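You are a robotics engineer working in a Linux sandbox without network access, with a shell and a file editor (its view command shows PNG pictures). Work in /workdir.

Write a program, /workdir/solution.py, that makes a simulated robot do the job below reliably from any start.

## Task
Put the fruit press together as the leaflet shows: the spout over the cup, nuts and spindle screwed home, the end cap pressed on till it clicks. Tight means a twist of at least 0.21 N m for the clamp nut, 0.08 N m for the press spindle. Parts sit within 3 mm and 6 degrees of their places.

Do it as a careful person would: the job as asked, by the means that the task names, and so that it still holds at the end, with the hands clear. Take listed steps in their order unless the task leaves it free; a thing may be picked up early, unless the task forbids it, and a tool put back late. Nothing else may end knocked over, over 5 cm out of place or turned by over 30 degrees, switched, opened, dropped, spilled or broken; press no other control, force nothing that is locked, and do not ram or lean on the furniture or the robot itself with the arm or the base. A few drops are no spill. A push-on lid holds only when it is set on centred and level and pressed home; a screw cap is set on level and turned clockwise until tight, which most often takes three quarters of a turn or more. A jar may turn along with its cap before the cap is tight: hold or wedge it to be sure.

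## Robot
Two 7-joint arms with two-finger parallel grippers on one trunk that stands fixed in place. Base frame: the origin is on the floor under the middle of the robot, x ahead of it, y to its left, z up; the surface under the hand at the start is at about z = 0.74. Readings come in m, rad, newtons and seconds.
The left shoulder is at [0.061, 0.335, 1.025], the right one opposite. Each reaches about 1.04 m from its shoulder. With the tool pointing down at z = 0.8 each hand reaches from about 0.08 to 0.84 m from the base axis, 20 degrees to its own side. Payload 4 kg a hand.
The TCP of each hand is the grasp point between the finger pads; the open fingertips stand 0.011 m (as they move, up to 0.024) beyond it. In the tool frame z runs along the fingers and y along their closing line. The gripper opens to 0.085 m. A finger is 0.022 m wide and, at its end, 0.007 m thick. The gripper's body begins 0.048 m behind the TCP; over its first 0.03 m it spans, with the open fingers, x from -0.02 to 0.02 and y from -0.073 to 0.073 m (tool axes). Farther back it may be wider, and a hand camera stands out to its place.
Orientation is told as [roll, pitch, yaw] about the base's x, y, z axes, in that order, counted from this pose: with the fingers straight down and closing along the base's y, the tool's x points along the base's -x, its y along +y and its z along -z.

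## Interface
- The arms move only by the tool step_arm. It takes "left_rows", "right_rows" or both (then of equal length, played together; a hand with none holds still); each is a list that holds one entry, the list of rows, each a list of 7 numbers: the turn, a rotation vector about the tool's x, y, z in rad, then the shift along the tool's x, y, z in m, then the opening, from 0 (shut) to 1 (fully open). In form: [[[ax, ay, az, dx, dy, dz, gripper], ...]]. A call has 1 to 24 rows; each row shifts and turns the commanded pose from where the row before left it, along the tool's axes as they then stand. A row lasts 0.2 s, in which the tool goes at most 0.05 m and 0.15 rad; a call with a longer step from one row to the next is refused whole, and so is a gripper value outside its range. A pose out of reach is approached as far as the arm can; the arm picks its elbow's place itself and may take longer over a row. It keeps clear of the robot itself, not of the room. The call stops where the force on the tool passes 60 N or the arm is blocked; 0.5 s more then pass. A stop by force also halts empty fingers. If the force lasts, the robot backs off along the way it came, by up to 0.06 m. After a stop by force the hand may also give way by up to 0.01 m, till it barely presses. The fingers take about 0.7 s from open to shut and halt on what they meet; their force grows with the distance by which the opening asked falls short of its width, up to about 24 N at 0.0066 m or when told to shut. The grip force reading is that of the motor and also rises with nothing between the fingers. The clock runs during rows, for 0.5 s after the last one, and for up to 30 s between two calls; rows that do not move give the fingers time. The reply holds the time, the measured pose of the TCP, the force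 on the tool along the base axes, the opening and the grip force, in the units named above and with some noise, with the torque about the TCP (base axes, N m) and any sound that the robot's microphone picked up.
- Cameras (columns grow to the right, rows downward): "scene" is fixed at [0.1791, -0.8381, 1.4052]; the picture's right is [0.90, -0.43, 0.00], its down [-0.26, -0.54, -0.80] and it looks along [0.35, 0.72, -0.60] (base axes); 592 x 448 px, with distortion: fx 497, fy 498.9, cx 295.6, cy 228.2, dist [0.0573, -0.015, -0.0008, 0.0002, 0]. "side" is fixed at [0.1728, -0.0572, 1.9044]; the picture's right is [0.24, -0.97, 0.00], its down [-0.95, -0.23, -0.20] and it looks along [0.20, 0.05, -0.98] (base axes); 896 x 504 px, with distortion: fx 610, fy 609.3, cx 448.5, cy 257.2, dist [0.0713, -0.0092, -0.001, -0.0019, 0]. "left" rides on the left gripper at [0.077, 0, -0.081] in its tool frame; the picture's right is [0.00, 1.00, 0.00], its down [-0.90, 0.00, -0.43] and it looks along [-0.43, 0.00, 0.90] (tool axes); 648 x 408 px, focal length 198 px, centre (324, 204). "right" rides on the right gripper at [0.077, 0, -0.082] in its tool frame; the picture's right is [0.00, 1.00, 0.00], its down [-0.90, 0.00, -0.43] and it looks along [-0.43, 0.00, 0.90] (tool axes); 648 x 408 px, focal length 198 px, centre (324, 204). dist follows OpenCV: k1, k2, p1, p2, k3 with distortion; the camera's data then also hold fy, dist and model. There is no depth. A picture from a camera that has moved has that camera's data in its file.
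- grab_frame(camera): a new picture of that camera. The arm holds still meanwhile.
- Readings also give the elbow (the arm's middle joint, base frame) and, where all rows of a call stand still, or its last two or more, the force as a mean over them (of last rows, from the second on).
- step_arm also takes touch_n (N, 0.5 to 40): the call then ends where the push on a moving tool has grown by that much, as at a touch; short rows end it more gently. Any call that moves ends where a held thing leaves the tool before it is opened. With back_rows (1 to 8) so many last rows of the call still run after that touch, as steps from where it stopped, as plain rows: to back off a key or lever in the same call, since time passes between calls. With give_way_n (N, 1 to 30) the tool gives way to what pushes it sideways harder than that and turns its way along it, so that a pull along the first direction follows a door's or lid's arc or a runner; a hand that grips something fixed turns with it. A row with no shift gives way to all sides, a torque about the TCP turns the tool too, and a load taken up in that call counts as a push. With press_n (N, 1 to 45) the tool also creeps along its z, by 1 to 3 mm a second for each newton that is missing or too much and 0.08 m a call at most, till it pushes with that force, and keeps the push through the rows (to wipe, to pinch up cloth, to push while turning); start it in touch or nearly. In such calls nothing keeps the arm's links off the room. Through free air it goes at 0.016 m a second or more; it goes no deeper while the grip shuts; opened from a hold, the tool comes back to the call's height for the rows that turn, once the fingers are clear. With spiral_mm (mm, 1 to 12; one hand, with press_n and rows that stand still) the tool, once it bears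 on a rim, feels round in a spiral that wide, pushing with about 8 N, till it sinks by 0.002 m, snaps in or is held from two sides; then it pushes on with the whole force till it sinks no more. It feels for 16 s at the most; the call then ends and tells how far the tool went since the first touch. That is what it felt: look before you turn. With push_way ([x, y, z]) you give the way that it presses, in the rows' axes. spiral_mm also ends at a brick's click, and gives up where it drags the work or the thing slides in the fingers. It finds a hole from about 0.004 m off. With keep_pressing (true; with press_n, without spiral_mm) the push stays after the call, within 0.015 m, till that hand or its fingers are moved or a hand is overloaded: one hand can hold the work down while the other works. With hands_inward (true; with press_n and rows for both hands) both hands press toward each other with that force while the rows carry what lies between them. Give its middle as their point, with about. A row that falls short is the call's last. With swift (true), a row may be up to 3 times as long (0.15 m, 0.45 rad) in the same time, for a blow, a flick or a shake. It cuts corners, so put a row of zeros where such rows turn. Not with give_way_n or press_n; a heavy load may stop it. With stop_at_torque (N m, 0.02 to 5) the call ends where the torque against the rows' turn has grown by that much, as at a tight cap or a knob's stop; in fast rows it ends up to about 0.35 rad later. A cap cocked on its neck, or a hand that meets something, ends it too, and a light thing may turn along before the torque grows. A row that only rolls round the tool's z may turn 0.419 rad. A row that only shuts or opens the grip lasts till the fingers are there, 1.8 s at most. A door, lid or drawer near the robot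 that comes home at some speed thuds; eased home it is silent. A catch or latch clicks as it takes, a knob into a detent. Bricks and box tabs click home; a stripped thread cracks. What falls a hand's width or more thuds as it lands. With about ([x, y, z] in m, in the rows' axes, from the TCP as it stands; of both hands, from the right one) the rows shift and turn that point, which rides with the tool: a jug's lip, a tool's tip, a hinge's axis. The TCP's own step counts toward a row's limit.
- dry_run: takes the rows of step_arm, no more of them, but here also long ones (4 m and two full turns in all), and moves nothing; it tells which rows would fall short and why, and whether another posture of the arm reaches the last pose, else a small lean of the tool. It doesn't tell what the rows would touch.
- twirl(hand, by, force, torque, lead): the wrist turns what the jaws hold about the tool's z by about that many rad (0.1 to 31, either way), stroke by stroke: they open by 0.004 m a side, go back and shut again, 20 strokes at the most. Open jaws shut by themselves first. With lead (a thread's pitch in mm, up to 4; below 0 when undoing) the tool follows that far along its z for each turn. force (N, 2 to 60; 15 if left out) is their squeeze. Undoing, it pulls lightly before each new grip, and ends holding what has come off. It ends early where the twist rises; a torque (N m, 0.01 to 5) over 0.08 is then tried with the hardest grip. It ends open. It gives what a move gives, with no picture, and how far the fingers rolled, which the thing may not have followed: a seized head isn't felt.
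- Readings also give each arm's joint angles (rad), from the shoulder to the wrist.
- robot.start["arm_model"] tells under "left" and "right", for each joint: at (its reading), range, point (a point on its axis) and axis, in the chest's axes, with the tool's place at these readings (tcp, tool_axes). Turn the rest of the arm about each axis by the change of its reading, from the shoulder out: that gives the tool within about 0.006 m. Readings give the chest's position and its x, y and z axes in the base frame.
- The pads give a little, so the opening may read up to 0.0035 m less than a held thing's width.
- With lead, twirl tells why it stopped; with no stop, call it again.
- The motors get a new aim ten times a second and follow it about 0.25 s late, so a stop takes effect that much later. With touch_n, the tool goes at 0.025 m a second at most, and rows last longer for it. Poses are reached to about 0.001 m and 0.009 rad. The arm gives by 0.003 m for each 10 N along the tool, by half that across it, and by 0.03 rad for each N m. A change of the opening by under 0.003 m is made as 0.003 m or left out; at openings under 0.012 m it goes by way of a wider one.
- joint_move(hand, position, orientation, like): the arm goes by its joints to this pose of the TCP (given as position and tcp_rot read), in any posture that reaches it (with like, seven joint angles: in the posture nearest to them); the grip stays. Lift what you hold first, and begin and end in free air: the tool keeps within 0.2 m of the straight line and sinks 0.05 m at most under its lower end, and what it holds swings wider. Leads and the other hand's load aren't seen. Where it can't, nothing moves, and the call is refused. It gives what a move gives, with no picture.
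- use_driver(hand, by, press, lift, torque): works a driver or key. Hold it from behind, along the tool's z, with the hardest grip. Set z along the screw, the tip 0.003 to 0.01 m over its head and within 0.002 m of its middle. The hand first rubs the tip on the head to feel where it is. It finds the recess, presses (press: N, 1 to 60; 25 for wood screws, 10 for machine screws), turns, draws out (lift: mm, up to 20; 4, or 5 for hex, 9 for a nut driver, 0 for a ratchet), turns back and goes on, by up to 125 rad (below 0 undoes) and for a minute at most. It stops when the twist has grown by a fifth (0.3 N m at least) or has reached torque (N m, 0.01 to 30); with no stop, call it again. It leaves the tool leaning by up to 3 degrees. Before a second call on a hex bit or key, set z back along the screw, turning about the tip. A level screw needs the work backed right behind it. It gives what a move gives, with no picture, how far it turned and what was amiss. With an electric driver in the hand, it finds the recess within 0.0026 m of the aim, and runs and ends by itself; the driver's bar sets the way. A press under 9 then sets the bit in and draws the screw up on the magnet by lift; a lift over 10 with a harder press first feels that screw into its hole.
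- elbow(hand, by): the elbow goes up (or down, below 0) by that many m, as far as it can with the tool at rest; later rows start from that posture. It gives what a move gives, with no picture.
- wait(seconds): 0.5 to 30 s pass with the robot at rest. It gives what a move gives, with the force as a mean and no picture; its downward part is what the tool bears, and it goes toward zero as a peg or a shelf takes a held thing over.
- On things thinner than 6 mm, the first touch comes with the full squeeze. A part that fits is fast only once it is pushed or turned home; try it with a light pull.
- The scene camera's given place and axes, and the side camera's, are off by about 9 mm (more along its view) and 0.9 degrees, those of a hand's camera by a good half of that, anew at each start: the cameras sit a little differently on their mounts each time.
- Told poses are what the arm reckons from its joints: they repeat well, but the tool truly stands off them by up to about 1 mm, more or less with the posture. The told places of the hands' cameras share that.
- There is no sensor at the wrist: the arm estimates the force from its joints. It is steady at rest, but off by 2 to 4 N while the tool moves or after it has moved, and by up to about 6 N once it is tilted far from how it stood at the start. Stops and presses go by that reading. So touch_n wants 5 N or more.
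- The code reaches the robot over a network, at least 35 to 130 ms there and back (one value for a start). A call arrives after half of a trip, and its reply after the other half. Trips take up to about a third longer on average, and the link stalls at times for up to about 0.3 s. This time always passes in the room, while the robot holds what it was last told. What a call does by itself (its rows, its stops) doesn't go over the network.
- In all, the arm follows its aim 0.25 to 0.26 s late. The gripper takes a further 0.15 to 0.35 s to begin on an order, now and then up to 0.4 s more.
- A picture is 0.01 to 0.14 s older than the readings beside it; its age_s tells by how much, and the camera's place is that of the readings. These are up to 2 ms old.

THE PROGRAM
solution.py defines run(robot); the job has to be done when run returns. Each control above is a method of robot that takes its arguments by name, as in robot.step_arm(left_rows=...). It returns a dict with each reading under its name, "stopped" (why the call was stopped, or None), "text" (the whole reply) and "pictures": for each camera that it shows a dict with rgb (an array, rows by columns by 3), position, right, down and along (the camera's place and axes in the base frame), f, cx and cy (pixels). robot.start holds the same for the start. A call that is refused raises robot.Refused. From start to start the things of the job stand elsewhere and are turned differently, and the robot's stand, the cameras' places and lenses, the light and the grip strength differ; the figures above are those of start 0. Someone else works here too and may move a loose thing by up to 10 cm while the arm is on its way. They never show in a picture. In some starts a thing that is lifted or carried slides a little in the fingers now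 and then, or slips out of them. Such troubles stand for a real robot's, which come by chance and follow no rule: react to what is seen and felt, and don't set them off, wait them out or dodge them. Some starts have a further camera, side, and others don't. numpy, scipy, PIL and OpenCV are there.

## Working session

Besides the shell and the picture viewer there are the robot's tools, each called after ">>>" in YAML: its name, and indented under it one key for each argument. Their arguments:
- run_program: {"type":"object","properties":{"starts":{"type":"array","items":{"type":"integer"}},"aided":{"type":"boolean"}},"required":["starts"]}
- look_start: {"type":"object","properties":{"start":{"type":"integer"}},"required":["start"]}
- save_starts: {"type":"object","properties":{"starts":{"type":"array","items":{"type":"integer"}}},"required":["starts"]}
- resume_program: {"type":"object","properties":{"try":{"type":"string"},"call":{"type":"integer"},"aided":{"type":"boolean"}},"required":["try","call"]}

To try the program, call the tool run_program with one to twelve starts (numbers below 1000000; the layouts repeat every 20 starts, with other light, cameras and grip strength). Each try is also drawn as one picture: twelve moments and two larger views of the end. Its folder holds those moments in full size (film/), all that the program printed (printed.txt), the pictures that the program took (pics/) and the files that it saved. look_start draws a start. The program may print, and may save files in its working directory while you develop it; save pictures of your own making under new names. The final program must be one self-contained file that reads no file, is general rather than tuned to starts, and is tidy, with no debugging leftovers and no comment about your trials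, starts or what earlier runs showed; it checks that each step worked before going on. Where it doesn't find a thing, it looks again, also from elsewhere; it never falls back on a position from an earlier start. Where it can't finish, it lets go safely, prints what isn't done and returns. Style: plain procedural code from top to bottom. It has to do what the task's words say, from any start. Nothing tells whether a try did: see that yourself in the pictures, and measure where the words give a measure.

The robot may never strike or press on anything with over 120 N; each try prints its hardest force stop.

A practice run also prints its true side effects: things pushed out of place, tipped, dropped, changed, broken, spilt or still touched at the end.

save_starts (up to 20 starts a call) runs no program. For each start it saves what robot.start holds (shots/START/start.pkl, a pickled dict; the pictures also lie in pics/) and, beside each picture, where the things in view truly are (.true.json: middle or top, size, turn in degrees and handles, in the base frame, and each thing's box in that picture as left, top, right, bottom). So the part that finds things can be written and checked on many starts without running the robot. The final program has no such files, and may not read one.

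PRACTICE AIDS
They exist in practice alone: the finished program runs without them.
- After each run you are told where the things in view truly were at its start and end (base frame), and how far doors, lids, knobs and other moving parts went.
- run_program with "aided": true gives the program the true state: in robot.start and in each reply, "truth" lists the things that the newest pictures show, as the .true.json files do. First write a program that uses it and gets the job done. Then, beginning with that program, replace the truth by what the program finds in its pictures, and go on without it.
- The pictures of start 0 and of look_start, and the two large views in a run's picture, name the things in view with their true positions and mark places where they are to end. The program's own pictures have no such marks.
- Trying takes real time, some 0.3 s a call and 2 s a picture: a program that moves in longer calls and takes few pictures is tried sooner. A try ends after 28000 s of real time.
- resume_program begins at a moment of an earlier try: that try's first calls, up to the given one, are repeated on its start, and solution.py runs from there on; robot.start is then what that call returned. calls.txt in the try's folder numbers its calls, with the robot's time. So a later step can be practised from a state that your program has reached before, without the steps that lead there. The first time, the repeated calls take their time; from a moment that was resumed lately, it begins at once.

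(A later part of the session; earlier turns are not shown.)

View /workdir/v/a.png

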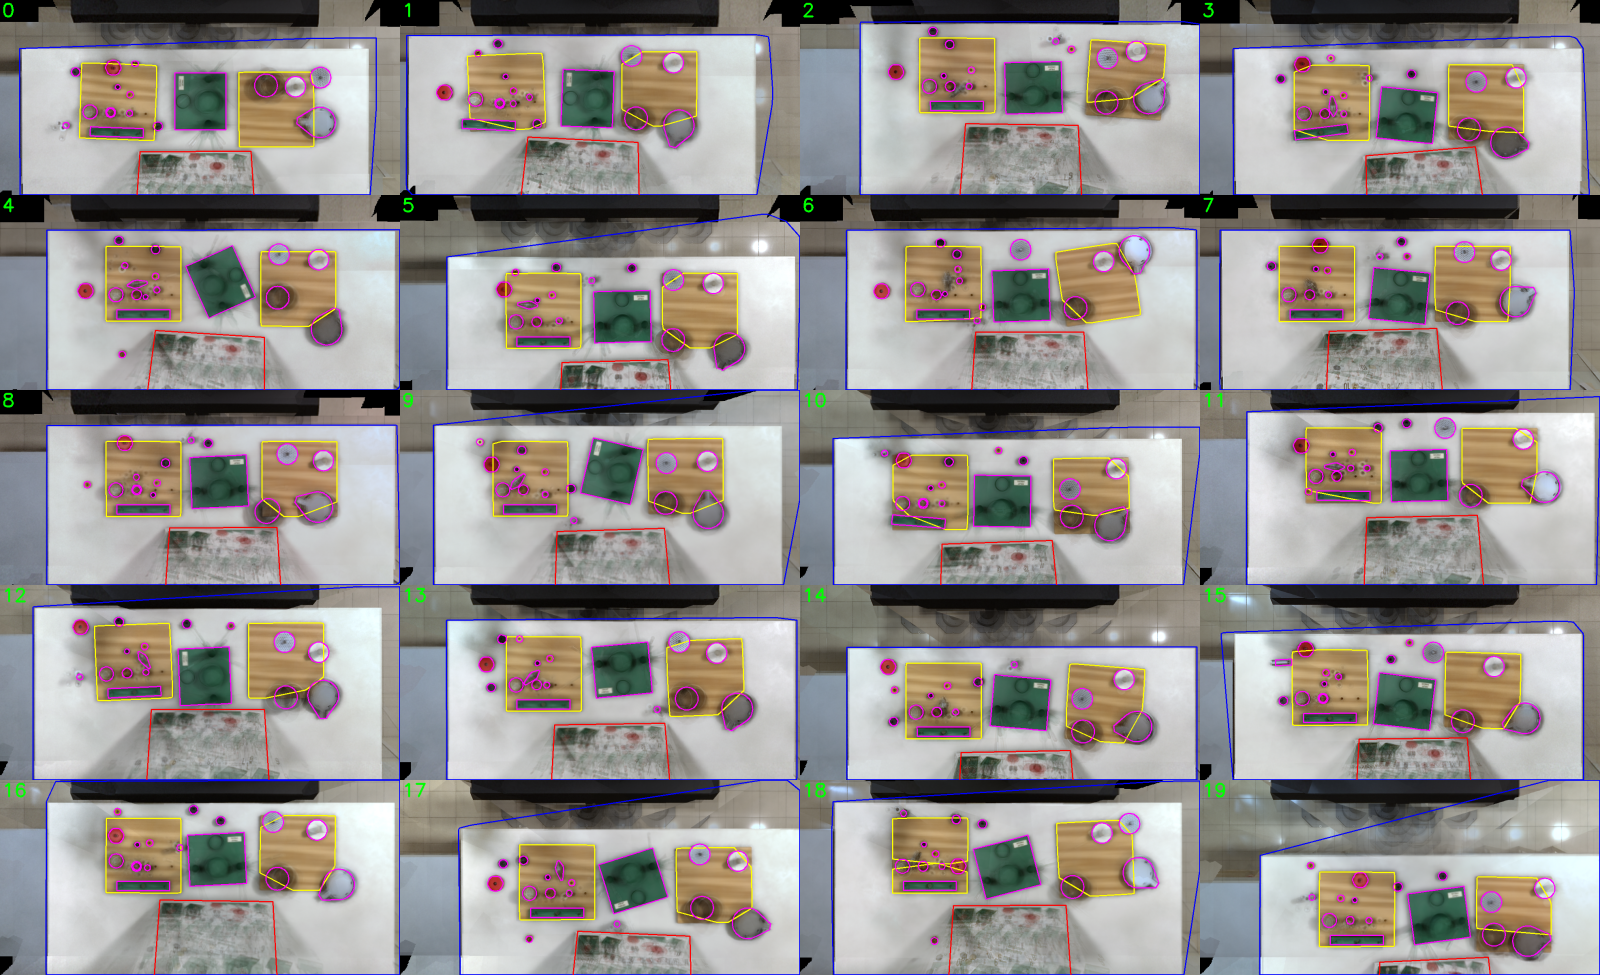

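```bash
cd /workdir; ls; ls src tools v | head -100; cat src/00_head.py src/10_arm.py
```

```text
pics
runs
shots
solution.py
src
start0
tools
v
src:
00_head.py
10_arm.py
20_pictures.py
30_calibrate.py
40_shapes.py
50_search.py

tools:
ba.py
dev.py
exp.py
explore_lib.py
fk.py
geo.py
lib.py
m.py
sheet.py
show.py

v:
a.png
all.txt
b.png
cal2.pkl
cal_0.pkl
cal_1.pkl
cal_10.pkl
cal_11.pkl
cal_12.pkl
cal_13.pkl
cal_14.pkl
cal_15.pkl
cal_16.pkl
cal_17.pkl
cal_18.pkl
cal_19.pkl
cal_2.pkl
cal_3.pkl
cal_4.pkl
cal_5.pkl
cal_6.pkl
cal_7.pkl
cal_8.pkl
cal_9.pkl
found0.pkl
found1.pkl
found10.pkl
found11.pkl
found12.pkl
found13.pkl
found14.pkl
found15.pkl
found16.pkl
found17.pkl
found18.pkl
found19.pkl
found2.pkl
found3.pkl
found4.pkl
found5.pkl
found6.pkl
found7.pkl
found8.pkl
found9.pkl
map0.png
map1.png
map10.png
map11.png
map12.png
map13.png
map14.png
map15.png
map16.png
map17.png
map18.png
map19.png
map2.png
map3.png
map4.png
map5.png
map6.png
map7.png
map8.png
map9.png
"""Put the fruit press together as the leaflet shows.

Both hand cameras are calibrated from a survey of the table. Every part is found by fitting a
small edge model to several pictures, is looked at again just before it is taken, is checked in
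the hand, is set down by touch and is checked in its place before the next step begins.
Lengths are in metres, except in the part models, which are written in millimetres.
"""
from types import SimpleNamespace as Record

import cv2
import numpy as np
from scipy.optimize import least_squares
from scipy.spatial.transform import Rotation

PI = np.pi
MM = 0.001
UP = np.array([0.0, 0.0, 1.0])
SIDE = {"left": 1, "right": -1}
TOOL_DOWN = np.diag([-1.0, 1.0, -1.0])
BOARD_THICKNESS = 0.010
LEAFLET_HEIGHT = 0.31

# The hand camera as it is meant to sit on the tool; its true seat is found in calibrate().
CAMERA_PLACE = np.array([0.077, 0.0, -0.082])
CAMERA_AXES = np.array([[0, -0.90245, -0.4308], [1, 0, 0], [0, -0.4308, 0.90245]])

PLAN_SIZE, PLAN_FOCUS = 660, 260  # pixels of a picture redrawn as seen from straight above

CELL, LAYER, LAYERS = 1.5 * MM, 2.5 * MM, 34  # the grid on which the table is searched

S = Record()  # what the program knows of the robot and the table


class Trouble(Exception):
    """A step did not work out; the caller may look again and retry."""


# ---------------------------------------------------------------- geometry

def turn(vector):
    return Rotation.from_rotvec(vector).as_matrix()


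def spin(angle):
    return turn([0, 0, angle])


def norm(v):
    return np.linalg.norm(v, axis=-1)


def unit(v):
    return v / (norm(v)[..., None] + 1e-12)


def wrap(angle, period=2 * PI):
    return (angle + period / 2) % period - period / 2


def heading(angle):
    angle = np.asarray(angle, float)
    return np.stack([np.cos(angle), np.sin(angle), 0 * angle], -1)


def lean_of(axis):
    """The level rotation vector that tips the vertical onto this axis."""
    hinge = np.cross(UP, axis)
    if norm(hinge) < 1e-9:
        return np.array([0.0 if axis[2] > 0 else PI, 0.0, 0.0])
    return unit(hinge) * np.arctan2(norm(hinge), axis[2])


def yaw_of(axes):
    """The turn about the vertical that is left once the lean of the z axis is taken out."""
    level = turn(-lean_of(axes[:, 2])) @ axes
    return np.arctan2(level[1, 0], level[0, 0])


def pose(p, yaw, lean=(0, 0, 0)):
    """A tool pose. The yaw is not wrapped, so it also tells how far the wrist is wound."""
    lean = np.array(lean, float)
    return Record(p=np.array(p, float), yaw=float(yaw), lean=lean, R=turn(lean) @ spin(yaw) @ TOOL_DOWN)


def pose_from(p, axes, near_yaw):
    upright = axes @ TOOL_DOWN
    return pose(p, near_yaw + wrap(yaw_of(upright) - near_yaw), lean_of(upright[:, 2]))


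def shifted(at, by):
    return pose(at.p + by, at.yaw, at.lean)


def between(a, b, share):
    return pose(a.p + share * (b.p - a.p), a.yaw + share * (b.yaw - a.yaw), a.lean + share * (b.lean - a.lean))


# ---------------------------------------------------------------- moving the arms

def command(name, **arguments):
    reply = getattr(S.robot, name)(**arguments)
    if "left_position" in reply:
        S.reading = reply
    return reply


def measured(hand):
    axes = Rotation.from_euler("xyz", S.reading[hand + "_tcp_rot"]).as_matrix() @ TOOL_DOWN
    wound = SIDE[hand] * (2.4 - S.reading[hand + "_joint angles"][6])
    return pose_from(S.reading[hand + "_position"], axes, wound)


def jaw_width(hand):
    return S.reading[hand + "_gripper_width"]


def tip_reach(width):
    """How far the fingertips stand beyond the TCP at this opening."""
    return np.sqrt(0.05715 ** 2 - (width / 2 - 0.0049) ** 2) - 0.0325


def row(hand, a, b):
    rotation = Rotation.from_matrix(a.R.T @ b.R).as_rotvec()
    return [float(x) for x in (*rotation, *(a.R.T @ (b.p - a.p)), S.jaw[hand] / 0.085)]


def play(hand, poses, **options):
    """Send one row for each pose. Returns the last reply."""
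    for first in range(0, len(poses), 24):
        chunk = [S.aim[hand]] + poses[first:first + 24]
        rows = [row(hand, a, b) for a, b in zip(chunk, chunk[1:])]
        reply = command("step_arm", **{hand + "_rows": [rows]}, **options)
        now, goal = measured(hand), chunk[-1]
        astray = norm(now.p - goal.p) > 0.008 or norm(now.R - goal.R).max() > 0.04
        S.aim[hand] = now if reply["stopped"] or astray or "press_n" in options else goal
        if reply["stopped"] or astray:
            break
    return reply


def line(a, b, step):
    angle = abs(b.yaw - a.yaw) + norm(b.lean - a.lean)
    count = int(max(1, np.ceil(norm(b.p - a.p) / step), np.ceil(angle / 0.14)))
    return [between(a, b, (i + 1) / count) for i in range(count)]


def go(hand, *goals, step=0.045):
    """Move through free air by way of these poses and come to rest at the last."""
    for attempt in range(2):
        corners = [S.aim[hand], *(goals[-1:] if attempt else goals)]
        poses = [q for a, b in zip(corners, corners[1:]) for q in line(a, b, step)]
        reply = play(hand, poses + poses[-1:])
        now = measured(hand)
        if reply["stopped"] or norm(now.p - goals[-1].p) > 0.008 or norm(now.R - goals[-1].R).max() > 0.04:
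            raise Trouble(f"the {hand} arm fell short of its goal: {reply['stopped']}")
        if norm(now.p - goals[-1].p) < 0.0016:
            return
        S.aim[hand] = now


def set_jaw(hand, width):
    S.jaw[hand] = float(np.clip(width, 0, 0.085))
    return play(hand, [S.aim[hand]] * 3)
```

```bash
cd /workdir; cat src/20_pictures.py src/30_calibrate.py
```

```text
HUE_BLUR,GRAIN,FLOOR=1.3,6,3e-5


# ---------------------------------------------------------------- pictures

def hand_boxes(width):
    """The hand as boxes in the tool frame: least and greatest x, y and z. The first two are the pads."""
    inner, tip = width / 2 / MM, tip_reach(width) / MM
    half = [(-11, inner, tip - 37, 11, inner + 7.5, tip),
            (-11, inner, tip - 37, 11, inner + 13, tip - 6),
            (-11, inner, tip - 37, 11, inner + 17, tip - 11),
            (-14, inner, tip - 55, 14, inner + 22, tip - 17),
            (-19, inner, tip - 70, 19, inner + 30, tip - 42),
            (-20, 0, -110, 20, 64 + inner / 4, tip - 62)]
    boxes = [b for x0, y0, z0, x1, y1, z1 in half for b in ((x0, y0, z0, x1, y1, z1), (x0, -y1, z0, x1, -y0, z1))]
    boxes += [(-20, -45, -110, 20, 45, -46), (-40, -45, -160, 40, 45, -76),
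              (30, -26, -130, 104, 26, -60), (-62, -62, -330, 62, 62, -135)]
    return np.array(boxes).reshape(-1, 2, 3) * MM


def corners_of(box):
    return np.stack(np.meshgrid(*box.T), -1).reshape(-1, 3)


def seat_camera(view, seat):
    view.c = view.p + view.R @ (CAMERA_PLACE + seat[:3])
    view.C = view.R @ turn(seat[3:]) @ CAMERA_AXES


def project(view, points):
    d = (points - view.c) @ view.C
    return d[..., :2] / np.maximum(d[..., 2:], 1e-3) * view.f + view.centre


def rays(view, pixels):
    flat = (pixels - view.centre) / view.f
    return unit(np.concatenate([flat, np.ones_like(flat[..., :1])], -1) @ view.C.T)


def sample(image, pixels):
    """The image between its pixels; pixels is a 2-D array of (column, row) pairs."""
    return cv2.remap(image, pixels.astype(np.float32), None, cv2.INTER_LINEAR)


def edge_field(tone, valid, blur=0.7):
    """Edges of light and of hue as doubled-angle vectors, up to 1 long on the crest of a clear edge."""
    light = tone.mean(2, keepdims=True)
    total = 0
    for image, width in ((tone, blur), ((tone - light) / (light + 0.3), blur * HUE_BLUR)):
        soft = cv2.GaussianBlur(image, (0, 0), width)
        gx, gy = cv2.Scharr(soft, -1, 1, 0) / 32, cv2.Scharr(soft, -1, 0, 1) / 32
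        field = np.dstack([np.sum(gx * gx - gy * gy, 2), np.sum(2 * gx * gy, 2)])
        power = np.hypot(field[..., 0], field[..., 1])
        grain = GRAIN * np.percentile(power[valid], 35) + FLOOR
        total = total + field / (cv2.dilate(power, np.ones((3, 3))) + grain)[..., None]
    return total / np.maximum(1.3, np.hypot(total[..., :1], total[..., 1:]))


def make_view(hand, picture, position, width):
    axes = np.stack([picture["right"], picture["down"], picture["along"]], 1) @ CAMERA_AXES.T
    view = Record(hand=hand, rgb=picture["rgb"], p=np.array(position), R=Rotation.from_matrix(axes).as_matrix(),
                  f=picture["f"], centre=np.array([picture["cx"], picture["cy"]]) - 0.5, width=width)
    seat_camera(view, S.seat[hand])
    view.clear = np.zeros(view.rgb.shape[:2], np.uint8)
    view.clear[3:-3, 3:-3] = 1
    for box in hand_boxes(width)[:13]:
        outline = project(view, view.p + corners_of(box) @ view.R.T).round().astype(np.int32)
        cv2.fillConvexPoly(view.clear, cv2.convexHull(outline), 0)
    view.clear = cv2.erode(view.clear, np.ones((5, 5)))
    view.tone = np.sqrt(view.rgb / np.percentile(view.rgb[view.clear > 0], 80, axis=0)).astype(np.float32)
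    view.edges = edge_field(view.tone, view.clear > 0)
    return view


def snap(hand):
    picture = command("grab_frame", camera=hand)["pictures"][hand]
    return make_view(hand, picture, S.reading[hand + "_position"], jaw_width(hand))


def shown(view, points):
    """Which of these points lie in the picture and not behind the hand."""
    u, v = np.moveaxis(project(view, points).round().clip(0, [647, 407]).astype(int), -1, 0)
    return (view.clear[v, u] > 0) & ((points - view.c) @ view.C[:, 2] > 0.02)


def doubled(direction):
    x, y = direction[..., 0], direction[..., 1]
    return np.stack([x * x - y * y, 2 * x * y], -1)


def picture_normals(view, points, along):
    """Where these edge points show in the picture, and the direction across each edge there."""
    at = project(view, points)
    return at, unit(project(view, points + 0.0001 * along) - at) @ np.array([[0, 1], [-1, 0]])


def path_points(path, spacing):
    """Points spread along a chain of straight lines, and the direction of the line at each."""
    points, along = [], []
    for a, b in zip(path, path[1:]):
        count = int(np.ceil(norm(b - a) / spacing))
        points += [a + (b - a) * (i + 0.5) / count for i in range(count)]
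        along += [unit(b - a)] * count
    return np.array(points), np.array(along)


# ---------------------------------------------------------------- calibration

def from_above(view):
    """The picture as a camera in the same place would take it looking straight down, x down and y to the right."""
    middle = np.round(PLAN_FOCUS * 0.4 * view.C[:2, 2]) - PLAN_SIZE / 2
    slopes = (np.stack(np.mgrid[:PLAN_SIZE, :PLAN_SIZE], -1) + middle) / PLAN_FOCUS
    points = view.c + 0.3 * np.dstack([slopes, -np.ones(slopes.shape[:2])])
    pixels = project(view, points).astype(np.float32)
    return Record(tone=cv2.remap(view.tone, pixels, None, cv2.INTER_CUBIC), valid=shown(view, points),
                  pixels=pixels, slopes=slopes)


def features(view):
    plan = from_above(view)
    grey = (plan.tone.mean(2) ** 2 * 190).clip(0, 255).astype(np.uint8)
    sift = cv2.SIFT_create(1500, contrastThreshold=0.02, enable_precise_upscale=True)
    keys, codes = sift.detectAndCompute(grey, cv2.erode(plan.valid.astype(np.uint8), np.ones((9, 9))))
    return sample(plan.pixels, np.array([[key.pt for key in keys] + [(0, 0)]]))[0, :-1], codes


def matches(views):
    found, pairs = [features(view) for view in views], []
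    for i, j in zip(*np.triu_indices(len(views), 1)):
        if norm(views[i].c - views[j].c) > 0.04 and min(len(found[i][0]), len(found[j][0])) > 5:
            good = [a for a, b in cv2.BFMatcher().knnMatch(found[i][1], found[j][1], k=2)
                    if a.distance < 0.7 * b.distance]
            if len(good) > 5:
                pairs.append((views[i], views[j], found[i][0][[a.queryIdx for a in good]],
                              found[j][0][[a.trainIdx for a in good]]))
    return pairs


def ray_misses(a, b, in_a, in_b):
    """By how many pixels the rays of matched features miss each other."""
    stride = unit(b.c - a.c)
    across_a, across_b = np.cross(stride, rays(a, in_a)), np.cross(stride, rays(b, in_b))
    return a.f * np.sum(across_a * rays(b, in_b), 1) / np.hypot(norm(across_a), norm(across_b))


def find_pads(views):
    """A corner of each finger pad, in space and in the picture, from pictures with the same opening."""
    view = views[0]
    edges = edge_field(np.mean([v.tone for v in views], 0), view.clear > 0)
    corners, pixels = [], []
    for side in (1, -1):
        path = np.array([(11, 7.5, 0.9), (11, 0.25, 0.9), (-11, 0.25, 0.9), (-11, 0.25, -20)]) * MM
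        path = (path + [0, view.width / 2, tip_reach(view.width)]) * [1, side, 1]
        at, across = picture_normals(view, *path_points(view.p + path @ view.R.T, 1.2 * MM))
        shift = np.zeros(2)
        for step in (0.7, 0.05):
            shifts = shift + step * np.stack(np.mgrid[-45:46, -45:46], -1).reshape(-1, 2)
            shift = shifts[np.sum(sample(edges, at + shifts[:, None]) * doubled(across), (1, 2)).argmax()]
        corners.append(view.p + view.R @ path[1])
        pixels.append(project(view, corners[-1]) + shift)
    return np.array(corners), np.array(pixels)


def calibrate(hand, views):
    """Find how the camera sits on the hand. Returns the points in space that the pictures agree on."""
    def misses(seat, corners, pixels):
        for view in views:
            seat_camera(view, seat)
        near = np.tile((project(views[0], corners) - pixels).ravel() / 2, 100)
        return np.concatenate([ray_misses(*pair) for pair in pairs] + [near, seat * 20])

    pairs, seat = matches(views), np.zeros(6)
    for scale in (5, 1.5, 0.4):
        seat = least_squares(misses, seat, args=find_pads(views), loss="cauchy", f_scale=scale, x_scale=MM).x
    S.seat[hand] = seat
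    points = [np.zeros((0, 3))]
    for a, b, in_a, in_b in pairs:
        ray_a, ray_b = rays(a, in_a), rays(b, in_b)
        across = np.cross(ray_a, ray_b)
        depth = np.sum(np.cross(b.c - a.c, ray_b) * across, 1) / (norm(across) ** 2 + 1e-12)
        good = (abs(ray_misses(a, b, in_a, in_b)) < 0.6) & (norm(across) > 0.15) & (depth > 0.1) & (depth < 0.7)
        points.append((a.c + depth[:, None] * ray_a)[good])
    return np.vstack(points)
```

```bash
cd /workdir; cat src/40_shapes.py src/50_search.py
```

```text
# ---------------------------------------------------------------- what the parts look like

def turned(*corners, at=(0, 0, 0), lobes=(0, 0.0)):
    """A round body from the (radius, height) corners of its section, listed anticlockwise."""
    section = np.array(corners, float)
    solid = np.zeros((int(section[:, 1].max() * 4) + 6, int(section[:, 0].max() * 4) + 6), np.uint8)
    cv2.fillPoly(solid, [(section * 4 + [0, 1]).astype(np.int32)], 1)
    return Record(section=section, solid=cv2.erode(solid, np.ones((5, 5))) > 0, at=np.array(at, float), lobes=lobes)


def block(low, high):
    return Record(section=None, low=np.array(low, float), high=np.array(high, float), at=np.zeros(3))


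def buried(shape, points):
    """Which of these points, in millimetres in the part's frame, lie well inside it."""
    found = np.zeros(points.shape[:-1], bool)
    for body in shape.bodies:
        p = points - body.at
        if body.section is None:
            found |= np.all((p > body.low + 0.5) & (p < body.high - 0.5), -1)
        else:
            rows, columns = body.solid.shape
            found |= body.solid[(p[..., 2] * 4 + 1).clip(0, rows - 1).astype(int),
                                (np.hypot(p[..., 0], p[..., 1]) * 4).clip(0, columns - 1).astype(int)]
    return found


def ring_points(body, radius, height, count):
    angle = np.arange(count) * 2 * PI / count
    lobes, depth = body.lobes

    def at(angle):
        return heading(angle) * (radius * (1 + depth * np.cos(lobes * angle)))[:, None] + UP * height + body.at

    return at(angle), unit(at(angle + 0.01) - at(angle - 0.01))


def shape_of(*bodies):
    """Collect the sharp edges of these bodies, their rounded flanks and a cloud of points on their skin."""
    edges, flanks, skin = [], [np.zeros((0, 7))], []
    for body in bodies:
        if body.section is None:
            (x0, y0, z0), (x1, y1, z1) = body.low + body.at, body.high + body.at
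            for z in (z0, z1):
                edges.append(path_points(np.array([(x0, y0, z), (x1, y0, z), (x1, y1, z), (x0, y1, z), (x0, y0, z)]), 6))
            skin.append(np.stack(np.meshgrid(np.linspace(x0, x1, int(x1 - x0) // 4 + 2),
                                             np.linspace(y0, y1, int(y1 - y0) // 4 + 2), [z0, z1]), -1).reshape(-1, 3))
            continue
        for a, b in zip(body.section, np.roll(body.section, -1, 0)):
            if a[0] > 0 and (len(body.section) > 2 or a[0] < b[0]):
                edges.append(ring_points(body, *a, 6 * int(np.clip(a[0] / 3 + 0.5, 1, 10))))
            spots = np.vstack([a, path_points([a, b], 3)[0]])
            skin += [ring_points(body, r, h, int(r * 1.6) + 1)[0] for r, h in spots]
            if b[1] - a[1] > 3 and a[0] > 0:
                flanks.append([(*body.at, r, h, *unit(b - a)) for r, h in spots[1:]])
    shape = Record(bodies=bodies, points=np.vstack([e[0] for e in edges]), along=np.vstack([e[1] for e in edges]),
                   flanks=np.vstack(flanks), skin=np.vstack(skin) * MM)
    shape.radius, shape.height = norm(shape.skin[:, :2]).max(), shape.skin[:, 2].max()
    return shape


def outline(shape, eye):
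    """The edge points that an eye sees, and the way the edge runs at each; all in the part's frame."""
    eye = eye / MM
    centre, (radius, height, outward, upward) = shape.flanks[:, :3], shape.flanks[:, 3:].T
    to_eye = eye - centre
    cosine = (radius + outward / upward * (to_eye[:, 2] - height)) / (norm(to_eye[:, :2]) + 1e-6)
    points, along = [shape.points], [shape.along]
    for side in (1, -1):
        way = heading(np.arctan2(to_eye[:, 1], to_eye[:, 0]) + side * np.arccos(cosine.clip(-1, 1)))
        points.append((centre + way * radius[:, None] + UP * height[:, None])[abs(cosine) < 1])
        along.append((way * outward[:, None] + UP * upward[:, None])[abs(cosine) < 1])
    points, along = np.vstack(points), np.vstack(along)
    sight = unit(eye - points)
    steps = np.cumsum(np.linspace(0.8, 2.4, 20 + int(shape.radius / MM + shape.height / MM / 2)))
    seen = ~buried(shape, points[:, None] + steps[:, None] * sight[:, None]).any(1)
    seen &= norm(np.cross(sight, along)) > 0.25
    return points[seen] * MM, along[seen]


def post(x):
    return turned((0, 15), (14.8, 15), (11.2, 95), (4, 95), (4, 194), (3, 195), (0, 195), at=(x, 0, 0))


def hole(radius, height, x=0, lobes=(0, 0.0)):
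    return turned((radius, height), (radius + 0.01, height), at=(x, 0, 0), lobes=lobes)


def tube(radius, height):
    return turned((6, 0), (radius, 0), (radius, height), (6, height), (4.4, height - 1.6), (4.4, 1.6))


SHAPES = {
    "base": shape_of(block((-104.6, -124.6, 0), (104.6, 64.6, 13)), post(82), post(-82),
                     turned((0, 15), (40, 15), (40, 53), (37.5, 55), (0, 55)),
                     turned((23.5, 15), (28, 15), (25.7, 18), at=(0, -93, 0))),
    "cup": shape_of(turned((0, 0), (22, 0), (26, 36), (23.4, 36), (19.5, 4), (0, 4))),
    "tray": shape_of(turned((41, 0), (46, 0), (46, 8), (56, 8), (56, 28), (53, 28), (53, 12), (0, 12), (0, 7), (41, 7)),
                     block((-11, -84, 8.5), (11, -54, 20.5))),
    "basket": shape_of(turned((39.25, 0), (42, 0), (42, 55), (39.25, 55))),
    "strainer": shape_of(turned((0, 0), (38, 0), (38, 4.3), (7, 4.3), (7, 18), (4.75, 20), (0, 20))),
    "plunger": shape_of(turned((0, 0), (37.5, 0), (37.5, 8), (13, 8), (13, 68.5), (11, 70), (0, 70))),
    "sleeve": shape_of(tube(11, 60)),
    "yoke": shape_of(block((-98, -17, 0), (98, 17, 15.3)), hole(4.3, 16, -82), hole(7.3, 16), hole(4.3, 16, 82)),
    "washer": shape_of(tube(12, 8)),
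    "nut": shape_of(turned((3.9, 0), (9, 0), (9, 6), (15.5, 6), (15.5, 18.6), (3.9, 19))),
    "spindle": shape_of(turned((0, 0), (4.5, 0), (4.5, 12), (6, 12), (6, 35), (14, 35), (14, 51), (5.7, 51),
                               (5.7, 63), (3, 63), (3, 73), (0, 73))),
    "wheel": shape_of(turned((0, 0), (27.7, 0), (27.7, 11.7), (0, 11.7), lobes=(6, -0.025)), hole(6, 12, 0, (6, 0.06))),
    "cap": shape_of(turned((0, 0), (9, 0), (9, 13.4), (5, 18), (0, 18))),
    "stand": shape_of(turned((7.25, 0), (18, 0), (18, 36), (7.25, 36))),
}

# In the order of search: the least score, the least and greatest lightness, and the ranges of warmth and greenness.
LOOKS = {
    "base": (0.35, 0.3, 0.8, (-0.5, 0.1), (0.1, 0.5)),
    "yoke": (0.45, 0.3, 0.8, (-0.5, 0.1), (0.1, 0.5)),
    "wheel": (0.40, 0.3, 0.8, (0.4, 2.0), (-0.8, -0.15)),
    "plunger": (0.38, 0.8, 1.3, (-0.12, 0.18), (-0.06, 0.06)),
    "strainer": (0.34, 0.6, 1.1, (-0.15, 0.12), (-0.07, 0.05)),
    "basket": (0.35, 0.35, 1.0, (-0.15, 0.55), (-0.08, 0.1)),
    "tray": (0.22, 0.45, 1.1, (-0.15, 0.2), (-0.07, 0.07)),
    "cup": (0.38, 0.55, 1.0, (-0.02, 0.32), (-0.05, 0.1)),
    "stand": (0.30, 0.4, 0.9, (0.25, 0.9), (-0.08, 0.12)),
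    "washer": (0.25, 0.3, 1.1, (0.24, 1.5), (0.04, 0.4)),
    "nut": (0.26, 0.0, 0.63, (-0.15, 0.45), (-0.08, 0.1)),
    "cap": (0.33, 0.0, 0.58, (-0.15, 1.0), (-0.08, 0.22)),
    "sleeve": (0.34, 0.45, 1.1, (-0.15, 0.55), (-0.06, 0.1)),
    "spindle": (0.20, 0.45, 1.1, (-0.15, 0.33), (-0.06, 0.08)),
}


# ---------------------------------------------------------------- fitting a part to pictures

def part_at(kind, p, axes, shape=None):
    return Record(kind=kind, shape=shape or SHAPES[kind], p=np.array(p, float), R=np.array(axes), score=0.0)


def middle_of(part):
    return part.p + part.R[:, 2] * part.shape.height / 2


def skin_of(part):
    return part.p + part.shape.skin @ part.R.T


def tilt_of(part):
    return np.arccos(np.clip(part.R[2, 2], -1, 1))


def edges_in(view, part):
    points, along = outline(part.shape, (view.c - part.p) @ part.R)
    points, along = part.p + points @ part.R.T, along @ part.R.T
    seen = shown(view, points)
    return points[seen], along[seen]


def fit(part, views, free, reach=3 * MM, edges_of=edges_in):
    """Move a copy of the part till its edges lie on those in the pictures, and score the match from 0 to 1.

    free gives the freedom of shift along and turn about each axis: 0 holds it, 1 leaves it loose."""
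    part, notches = part_at(part.kind, part.p, part.R, part.shape), np.linspace(-3, 3, 31)
    loose = np.array(free) * np.repeat([0.01, 0.3], 3)
    for blur in (reach, reach / 3):
        middle, rates, offsets, strengths = middle_of(part), [], [], []
        for view in views:
            points, along = edges_of(view, part)
            if len(points) > 5:
                at, across = picture_normals(view, points, along)
                rate = np.sum((project(view, points[:, None] + 0.0001 * np.eye(3)) - at[:, None])
                              * across[:, None], 2) / 0.0001
                offset = np.maximum(blur * norm(rate), 0.9)[:, None] * notches
                found = sample(view.edges, at[:, None] + offset[..., None] * across[:, None])
                rates.append(np.hstack([rate, np.cross(points - middle, rate)]) * loose)
                offsets.append(offset)
                strengths.append(np.sum(found * doubled(across)[:, None], 2))
        if not rates:
            return part
        rates, offsets, strengths = np.vstack(rates), np.vstack(offsets), np.vstack(strengths)
        pull, step = strengths.clip(0) ** 2, np.zeros(6)
        for share in np.linspace(1, 0.3, 10):
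            width = np.maximum(share * offsets[:, -1:] / 3, 0.7)
            weights = pull * np.exp(-0.5 * ((offsets - (rates @ step)[:, None]) / width) ** 2)
            aim = np.sum(weights * offsets, 1) / (weights.sum(1) + 1e-9)
            trust = weights.max(1)[:, None]
            step = np.linalg.solve(rates.T @ (trust * rates) + 3 * np.eye(6), (trust * rates).T @ aim)
        moved = turn(step[3:] * loose[3:])
        part.p, part.R = middle + step[:3] * loose[:3] + moved @ (part.p - middle), moved @ part.R
    nearby = np.exp(-0.5 * ((offsets - (rates @ step)[:, None]) / 0.5) ** 2) + 1e-9
    part.score = np.sum(np.sum(nearby * strengths, 1) / nearby.sum(1)) / (len(rates) + 10)
    return part


# ---------------------------------------------------------------- searching the table

def survey_stack(views, low, high):
    """For each height over this patch of table, the edges and the colours that the pictures agree on."""
    size = np.ceil((np.array(high) - low) / CELL).astype(int)
    edges, tones = np.zeros((LAYERS, *size, 3), np.float32), np.zeros((LAYERS // 3, *size, 3), np.float32)
    for view in views:
        plan = from_above(view)
        weight = plan.valid / (1 + np.sum(plan.slopes ** 2, 2)) ** 3 / (view.c[2] - S.table) ** 2
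        weight = weight[..., None].astype(np.float32)
        fields = np.dstack([edge_field(plan.tone, plan.valid, 0.9) * weight, weight]), plan.tone * weight
        for k in range(LAYERS):
            drop = view.c[2] - S.table - k * LAYER
            if drop < 0.05:
                break
            scale, corner = CELL / drop * PLAN_FOCUS, ((low - view.c[:2]) / drop - plan.slopes[0, 0]) * PLAN_FOCUS
            for layers, field in zip((edges, tones), fields):
                if k < len(layers):
                    layers[k] += cv2.warpAffine(field, np.array([[scale, 0, corner[1]], [0, scale, corner[0]]]),
                                                tuple(size[::-1]), flags=cv2.INTER_LINEAR | cv2.WARP_INVERSE_MAP)
    tones /= edges[:len(tones), ..., 2:] + 1e-6
    odd = []
    for tone in tones:
        change = tone - cv2.medianBlur((tone * 200).clip(0, 255).astype(np.uint8), 45) / 200
        odd.append(np.minimum(1, 2 * norm(change) + 6 * abs(change[..., 0] - change[..., 2])).astype(np.float32))
    return Record(low=np.array(low), tones=tones, odd=odd,
                  edges=np.moveaxis(edges[..., :2] / (edges[..., 2:] + 0.5), 3, 1).copy())


def rests(kind, lying):
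    """The ways a thing can rest on the table or a board: on its side, or else upright or leaning on a board's edge."""
    shape, floors = SHAPES[kind], (0, BOARD_THICKNESS)
    if lying:
        ways = [(turn(PI / 2 * heading(a)), floor) for a in np.arange(40) * PI / 20 for floor in floors]
    elif kind == "base":
        ways = [(spin(yaw), 0) for yaw in np.arange(100) * PI / 50]
    elif kind == "yoke":
        ways = [(spin(yaw), floor) for yaw in np.arange(72) * PI / 72 for floor in floors]
    else:
        tilts = np.arcsin((BOARD_THICKNESS / shape.radius / np.array([1.1, 1.8])).clip(0, 0.8))
        ways = [(np.eye(3), floor) for floor in floors]
        ways += [(turn(tilt * heading(a)), 0) for tilt in tilts for a in np.arange(8) * PI / 4
                 if shape.height < 2 * shape.radius + MM]
    return [part_at(kind, [0, 0, S.table + floor - (shape.skin @ axes[2]).min()], axes) for axes, floor in ways]


def edge_taps(way, stack):
    """Two sets of (image, offset, weight) that add up how well edges of either direction fit a thing resting so."""
    points, along = outline(way.shape, way.R[2])
    points, along = points @ way.R.T + way.p - UP * S.table, along @ way.R.T
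    layers = np.round(points[:, 2] / LAYER).clip(0).astype(int)
    lengthwise = abs(unit(along[:, :2]) @ unit(way.R[:2, 0])) > 0.7
    for group in (lengthwise, ~lengthwise):
        keep = np.flatnonzero(group & (layers < LAYERS) & (norm(along[:, :2]) > 0.5))
        keep = keep[np.linspace(0, len(keep) - 1, min(len(keep), 24)).astype(int)]
        yield [(image, points[n], -weight / (len(keep) + 3))
               for n in keep for image, weight in zip(stack.edges[layers[n]], doubled(unit(along[n, 1::-1])))]


def blot_taps(way, stack):
    """The same for a thing on its side, whose glints drown its edges: it stands out, and the ground beside it doesn't."""
    image = stack.odd[min(int((way.p[2] - S.table) / LAYER), len(stack.odd) - 1)]
    axis, across = way.R[:, 2], np.cross(UP, way.R[:, 2])
    heights = np.linspace(0.05, 0.95, 10) * way.shape.height
    radii = [norm(way.shape.skin[abs(way.shape.skin[:, 2] - h) < 2 * MM, :2]).max() for h in heights]
    for side in (1, -1):
        taps = [(image, h * axis + side * offset * across, weight / 10) for h, r in zip(heights, radii)
                for offset, weight in ((0.6 * r, 1), (r + 5 * MM, -0.6))]
        yield taps + [(image, axis * (way.shape.height / 2 + side * (way.shape.height / 2 + 6 * MM)), -0.15)]


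def guesses(kind, stack, lying, allowed, count):
    """The allowed places that look most like this thing."""
    ways, margin = rests(kind, lying), int((SHAPES[kind].radius + SHAPES[kind].height) / CELL) + 10
    rows, columns = allowed.shape
    best, which = np.zeros((rows, columns), np.float32), np.zeros((rows, columns), int)
    for n, way in enumerate(ways):
        score, centre = 1, middle_of(way) * [1, 1, 0]
        for taps in (blot_taps if lying else edge_taps)(way, stack):
            total = np.zeros((rows + 2 * margin, columns + 2 * margin), np.float32)
            for image, offset, weight in taps:
                i, j = margin - np.round((offset - centre)[:2] / CELL).astype(int)
                patch = total[i:i + rows, j:j + columns]
                cv2.scaleAdd(image, float(weight), patch, patch)
            score = score * total[margin:-margin, margin:-margin].clip(0)
        which[score > best] = n
        best = np.maximum(best, score)
    peaks = np.argwhere((best == cv2.dilate(best, np.ones((9, 9)))) & (best > 0) & allowed)
    found = []
    for i, j in peaks[np.argsort(-best[tuple(peaks.T)])[:count]]:
        way = ways[which[i, j]]
        place = np.append(stack.low + CELL * np.array([i, j]) - middle_of(way)[:2], 0)
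        found.append(part_at(kind, way.p + place, way.R))
        found[-1].score = np.sqrt(best[i, j])
    return found


def colour_of(part, views):
    """The lightness, warmth and greenness of the part's upper side."""
    skin = skin_of(part)
    skin = skin[np.linspace(0, len(skin) - 1, 300).astype(int)]
    inward = skin + 1.5 * MM * unit(middle_of(part) - skin) * [1, 1, 0]
    tones = [np.zeros((0, 3))]
    for view in views:
        sight = unit(view.c - skin) * 2 * MM
        behind = buried(part.shape, (skin[:, None] + sight[:, None] * np.arange(1, 20)[:, None] - part.p) @ part.R / MM)
        tones.append(sample(view.tone, project(view, inward)[None])[0][shown(view, skin) & ~behind.any(1)])
    red, green, blue = np.median(np.vstack(tones + [np.ones((1, 3))]), 0)
    light = (red + green + blue) / 3
    return np.array([light, (red - blue) / light, (green - (red + blue) / 2) / light])


def nearest_views(views, point, count=7):
    return sorted((v for v in views if shown(v, point)), key=lambda v: norm((v.c - point) * [1, 1, 0.7]))[:count]


def settle(part, views):
    """Fit a loose part, and hold it to the surface that it rests on."""
    lying, turns = tilt_of(part) > 1.2, part.kind in ("base", "yoke", "tray")
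    part = fit(part, views, [1, 1, 0.3, *[0.2 if lying else 1] * 2, turns or lying])
    if part.kind == "tray":
        part = max((fit(part_at("tray", part.p, part.R @ spin(yaw)), views[:4], [0, 0, 0, 0, 0, 0.3], edges_of=spout_in)
                    for yaw in np.arange(30) * PI / 15), key=score_of)
        part = fit(part, views, [1, 1, 0.3, 1, 1, 1])
    if lying or tilt_of(part) > min(0.12, 2.5 * MM / part.shape.radius):
        return part
    floor = S.table + BOARD_THICKNESS * (part.p[2] > S.table + BOARD_THICKNESS / 2) + MM * (part.kind == "spindle")
    return fit(part_at(part.kind, [*middle_of(part)[:2], floor], spin(yaw_of(part.R))), views, [1, 1, 0, 0, 0, turns])


def spout_in(view, tray):
    points, along = edges_in(view, tray)
    keep = (points - tray.p) @ tray.R[:, 1] < -0.057
    return points[keep], along[keep]


def score_of(part):
    return part.score


def footprint(part):
    return cv2.convexHull(skin_of(part)[:, :2].astype(np.float32))[:, 0]


def paint(mask, low, polygon, value):
    cv2.fillConvexPoly(mask, np.round((polygon - low) / CELL)[:, ::-1].astype(np.int32), value)


def find(kind, count, views, stack, others):
    """Up to so many things of this kind in the stack's patch of table, apart from the others."""
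    least, darkest, lightest, warmth, greenness = LOOKS[kind]
    allowed, found = np.zeros(stack.odd[0].shape, np.uint8), []
    paint(allowed, stack.low, S.table_top, 1)
    paint(allowed, stack.low, S.behind_leaflet, 0)
    for lying in (False, True)[:1 if kind in ("base", "yoke", "tray", "strainer", "wheel", "stand") else 2]:
        for other in others + found:
            if lying or (kind, other.kind) != ("spindle", "stand"):
                paint(allowed, stack.low, footprint(other), 0)
        candidates = []
        for guess in guesses(kind, stack, lying, allowed > 0, count + 3):
            near = nearest_views(views, middle_of(guess))
            ways = [guess, part_at(kind, 2 * middle_of(guess) - guess.p, guess.R * [1, -1, -1])]
            part = max((settle(way, near) for way in ways[:1 + lying]), key=score_of)
            light, warm, green = colour_of(part, near)
            if darkest < light < lightest and warmth[0] < warm < warmth[1] and greenness[0] < green < greenness[1]:
                candidates.append(part)
        for part in sorted(candidates, key=score_of, reverse=True):
            apart = all(norm(middle_of(part) - middle_of(other)) > 0.018 for other in found)
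            if apart and len(found) < count and part.score > least * (0.7 if lying else 1):
                found.append(part)
        if len(found) == count:
            break
    return found


def patches(mask, low):
    """The convex outlines of the large patches in a mask of the table, largest first."""
    mask = cv2.morphologyEx(mask.astype(np.uint8), cv2.MORPH_OPEN, np.ones((9, 9)))
    contours = sorted(cv2.findContours(mask, cv2.RETR_EXTERNAL, cv2.CHAIN_APPROX_SIMPLE)[0], key=cv2.contourArea)
    return [cv2.convexHull(c)[:, 0, ::-1] * CELL + low for c in contours[::-1] if cv2.contourArea(c) * CELL ** 2 > 0.012]


def map_table(stack):
    """Outline the table top and the wooden boards, and note where the table is plain."""
    kinds = []
    for tone in (stack.tones[0], stack.tones[round(BOARD_THICKNESS / LAYER)]):
        light = tone.mean(2) + 1e-6
        warm, green = (tone[..., 0] - tone[..., 2]) / light, 1.5 * (tone[..., 1] / light - 1)
        kinds.append(((light > 0.84) & (abs(warm) < 0.08), (light > 0.66) & (abs(warm - 0.33) < 0.15) & (abs(green) < 0.07),
                      green > 0.1))
    S.table_top = patches(np.any(kinds[0], 0), stack.low)[0]
    S.boards = patches(kinds[1][1], stack.low)


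def map_leaflet(cloud):
    """The leaflet is the large sloping plane among the points that the pictures agree on."""
    cloud = cloud[(cloud[:, 2] > S.table + 0.03) & (cloud[:, 2] < S.table + 0.32)]
    trios = cloud[np.random.default_rng(0).integers(len(cloud), size=(600, 3))]
    normals = unit(np.cross(trios[:, 1] - trios[:, 0], trios[:, 2] - trios[:, 0]))
    near = abs(np.sum((cloud[:, None] - trios[:, 0]) * normals, 2)) < 4 * MM
    sheet = cloud[near[:, (near.sum(0) * (abs(normals[:, 2]) < 0.85) * (norm(normals) > 0.5)).argmax()]]
    centre = sheet.mean(0)
    normal = np.linalg.svd(sheet - centre, full_matrices=False)[2][2]
    across = unit(np.cross(UP, normal))
    slope = np.cross(normal, across)
    left, right = np.percentile((sheet - centre) @ across, [0.5, 99.5]) + [-0.03, 0.03]
    foot = (S.table - centre[2]) / slope[2]
    top = max(((sheet - centre) @ slope).max() + 0.03, foot + LEAFLET_HEIGHT)
    u, v = np.meshgrid(np.linspace(left, right, 45), np.linspace(foot, top, 32))
    S.leaflet = (centre + u[..., None] * across + v[..., None] * slope).reshape(-1, 3)
    S.behind_leaflet = np.array([centre + u * across + v * slope for u, v in (
        (left + 0.02, foot), (right - 0.02, foot), (right, top + 0.3), (left, top + 0.3))])[:, :2]


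def find_all(views, stack, wanted, known):
    found = []
    for kind in LOOKS:
        if kind in wanted:
            found += find(kind, wanted.count(kind), views, stack, known + found)
    return found
```

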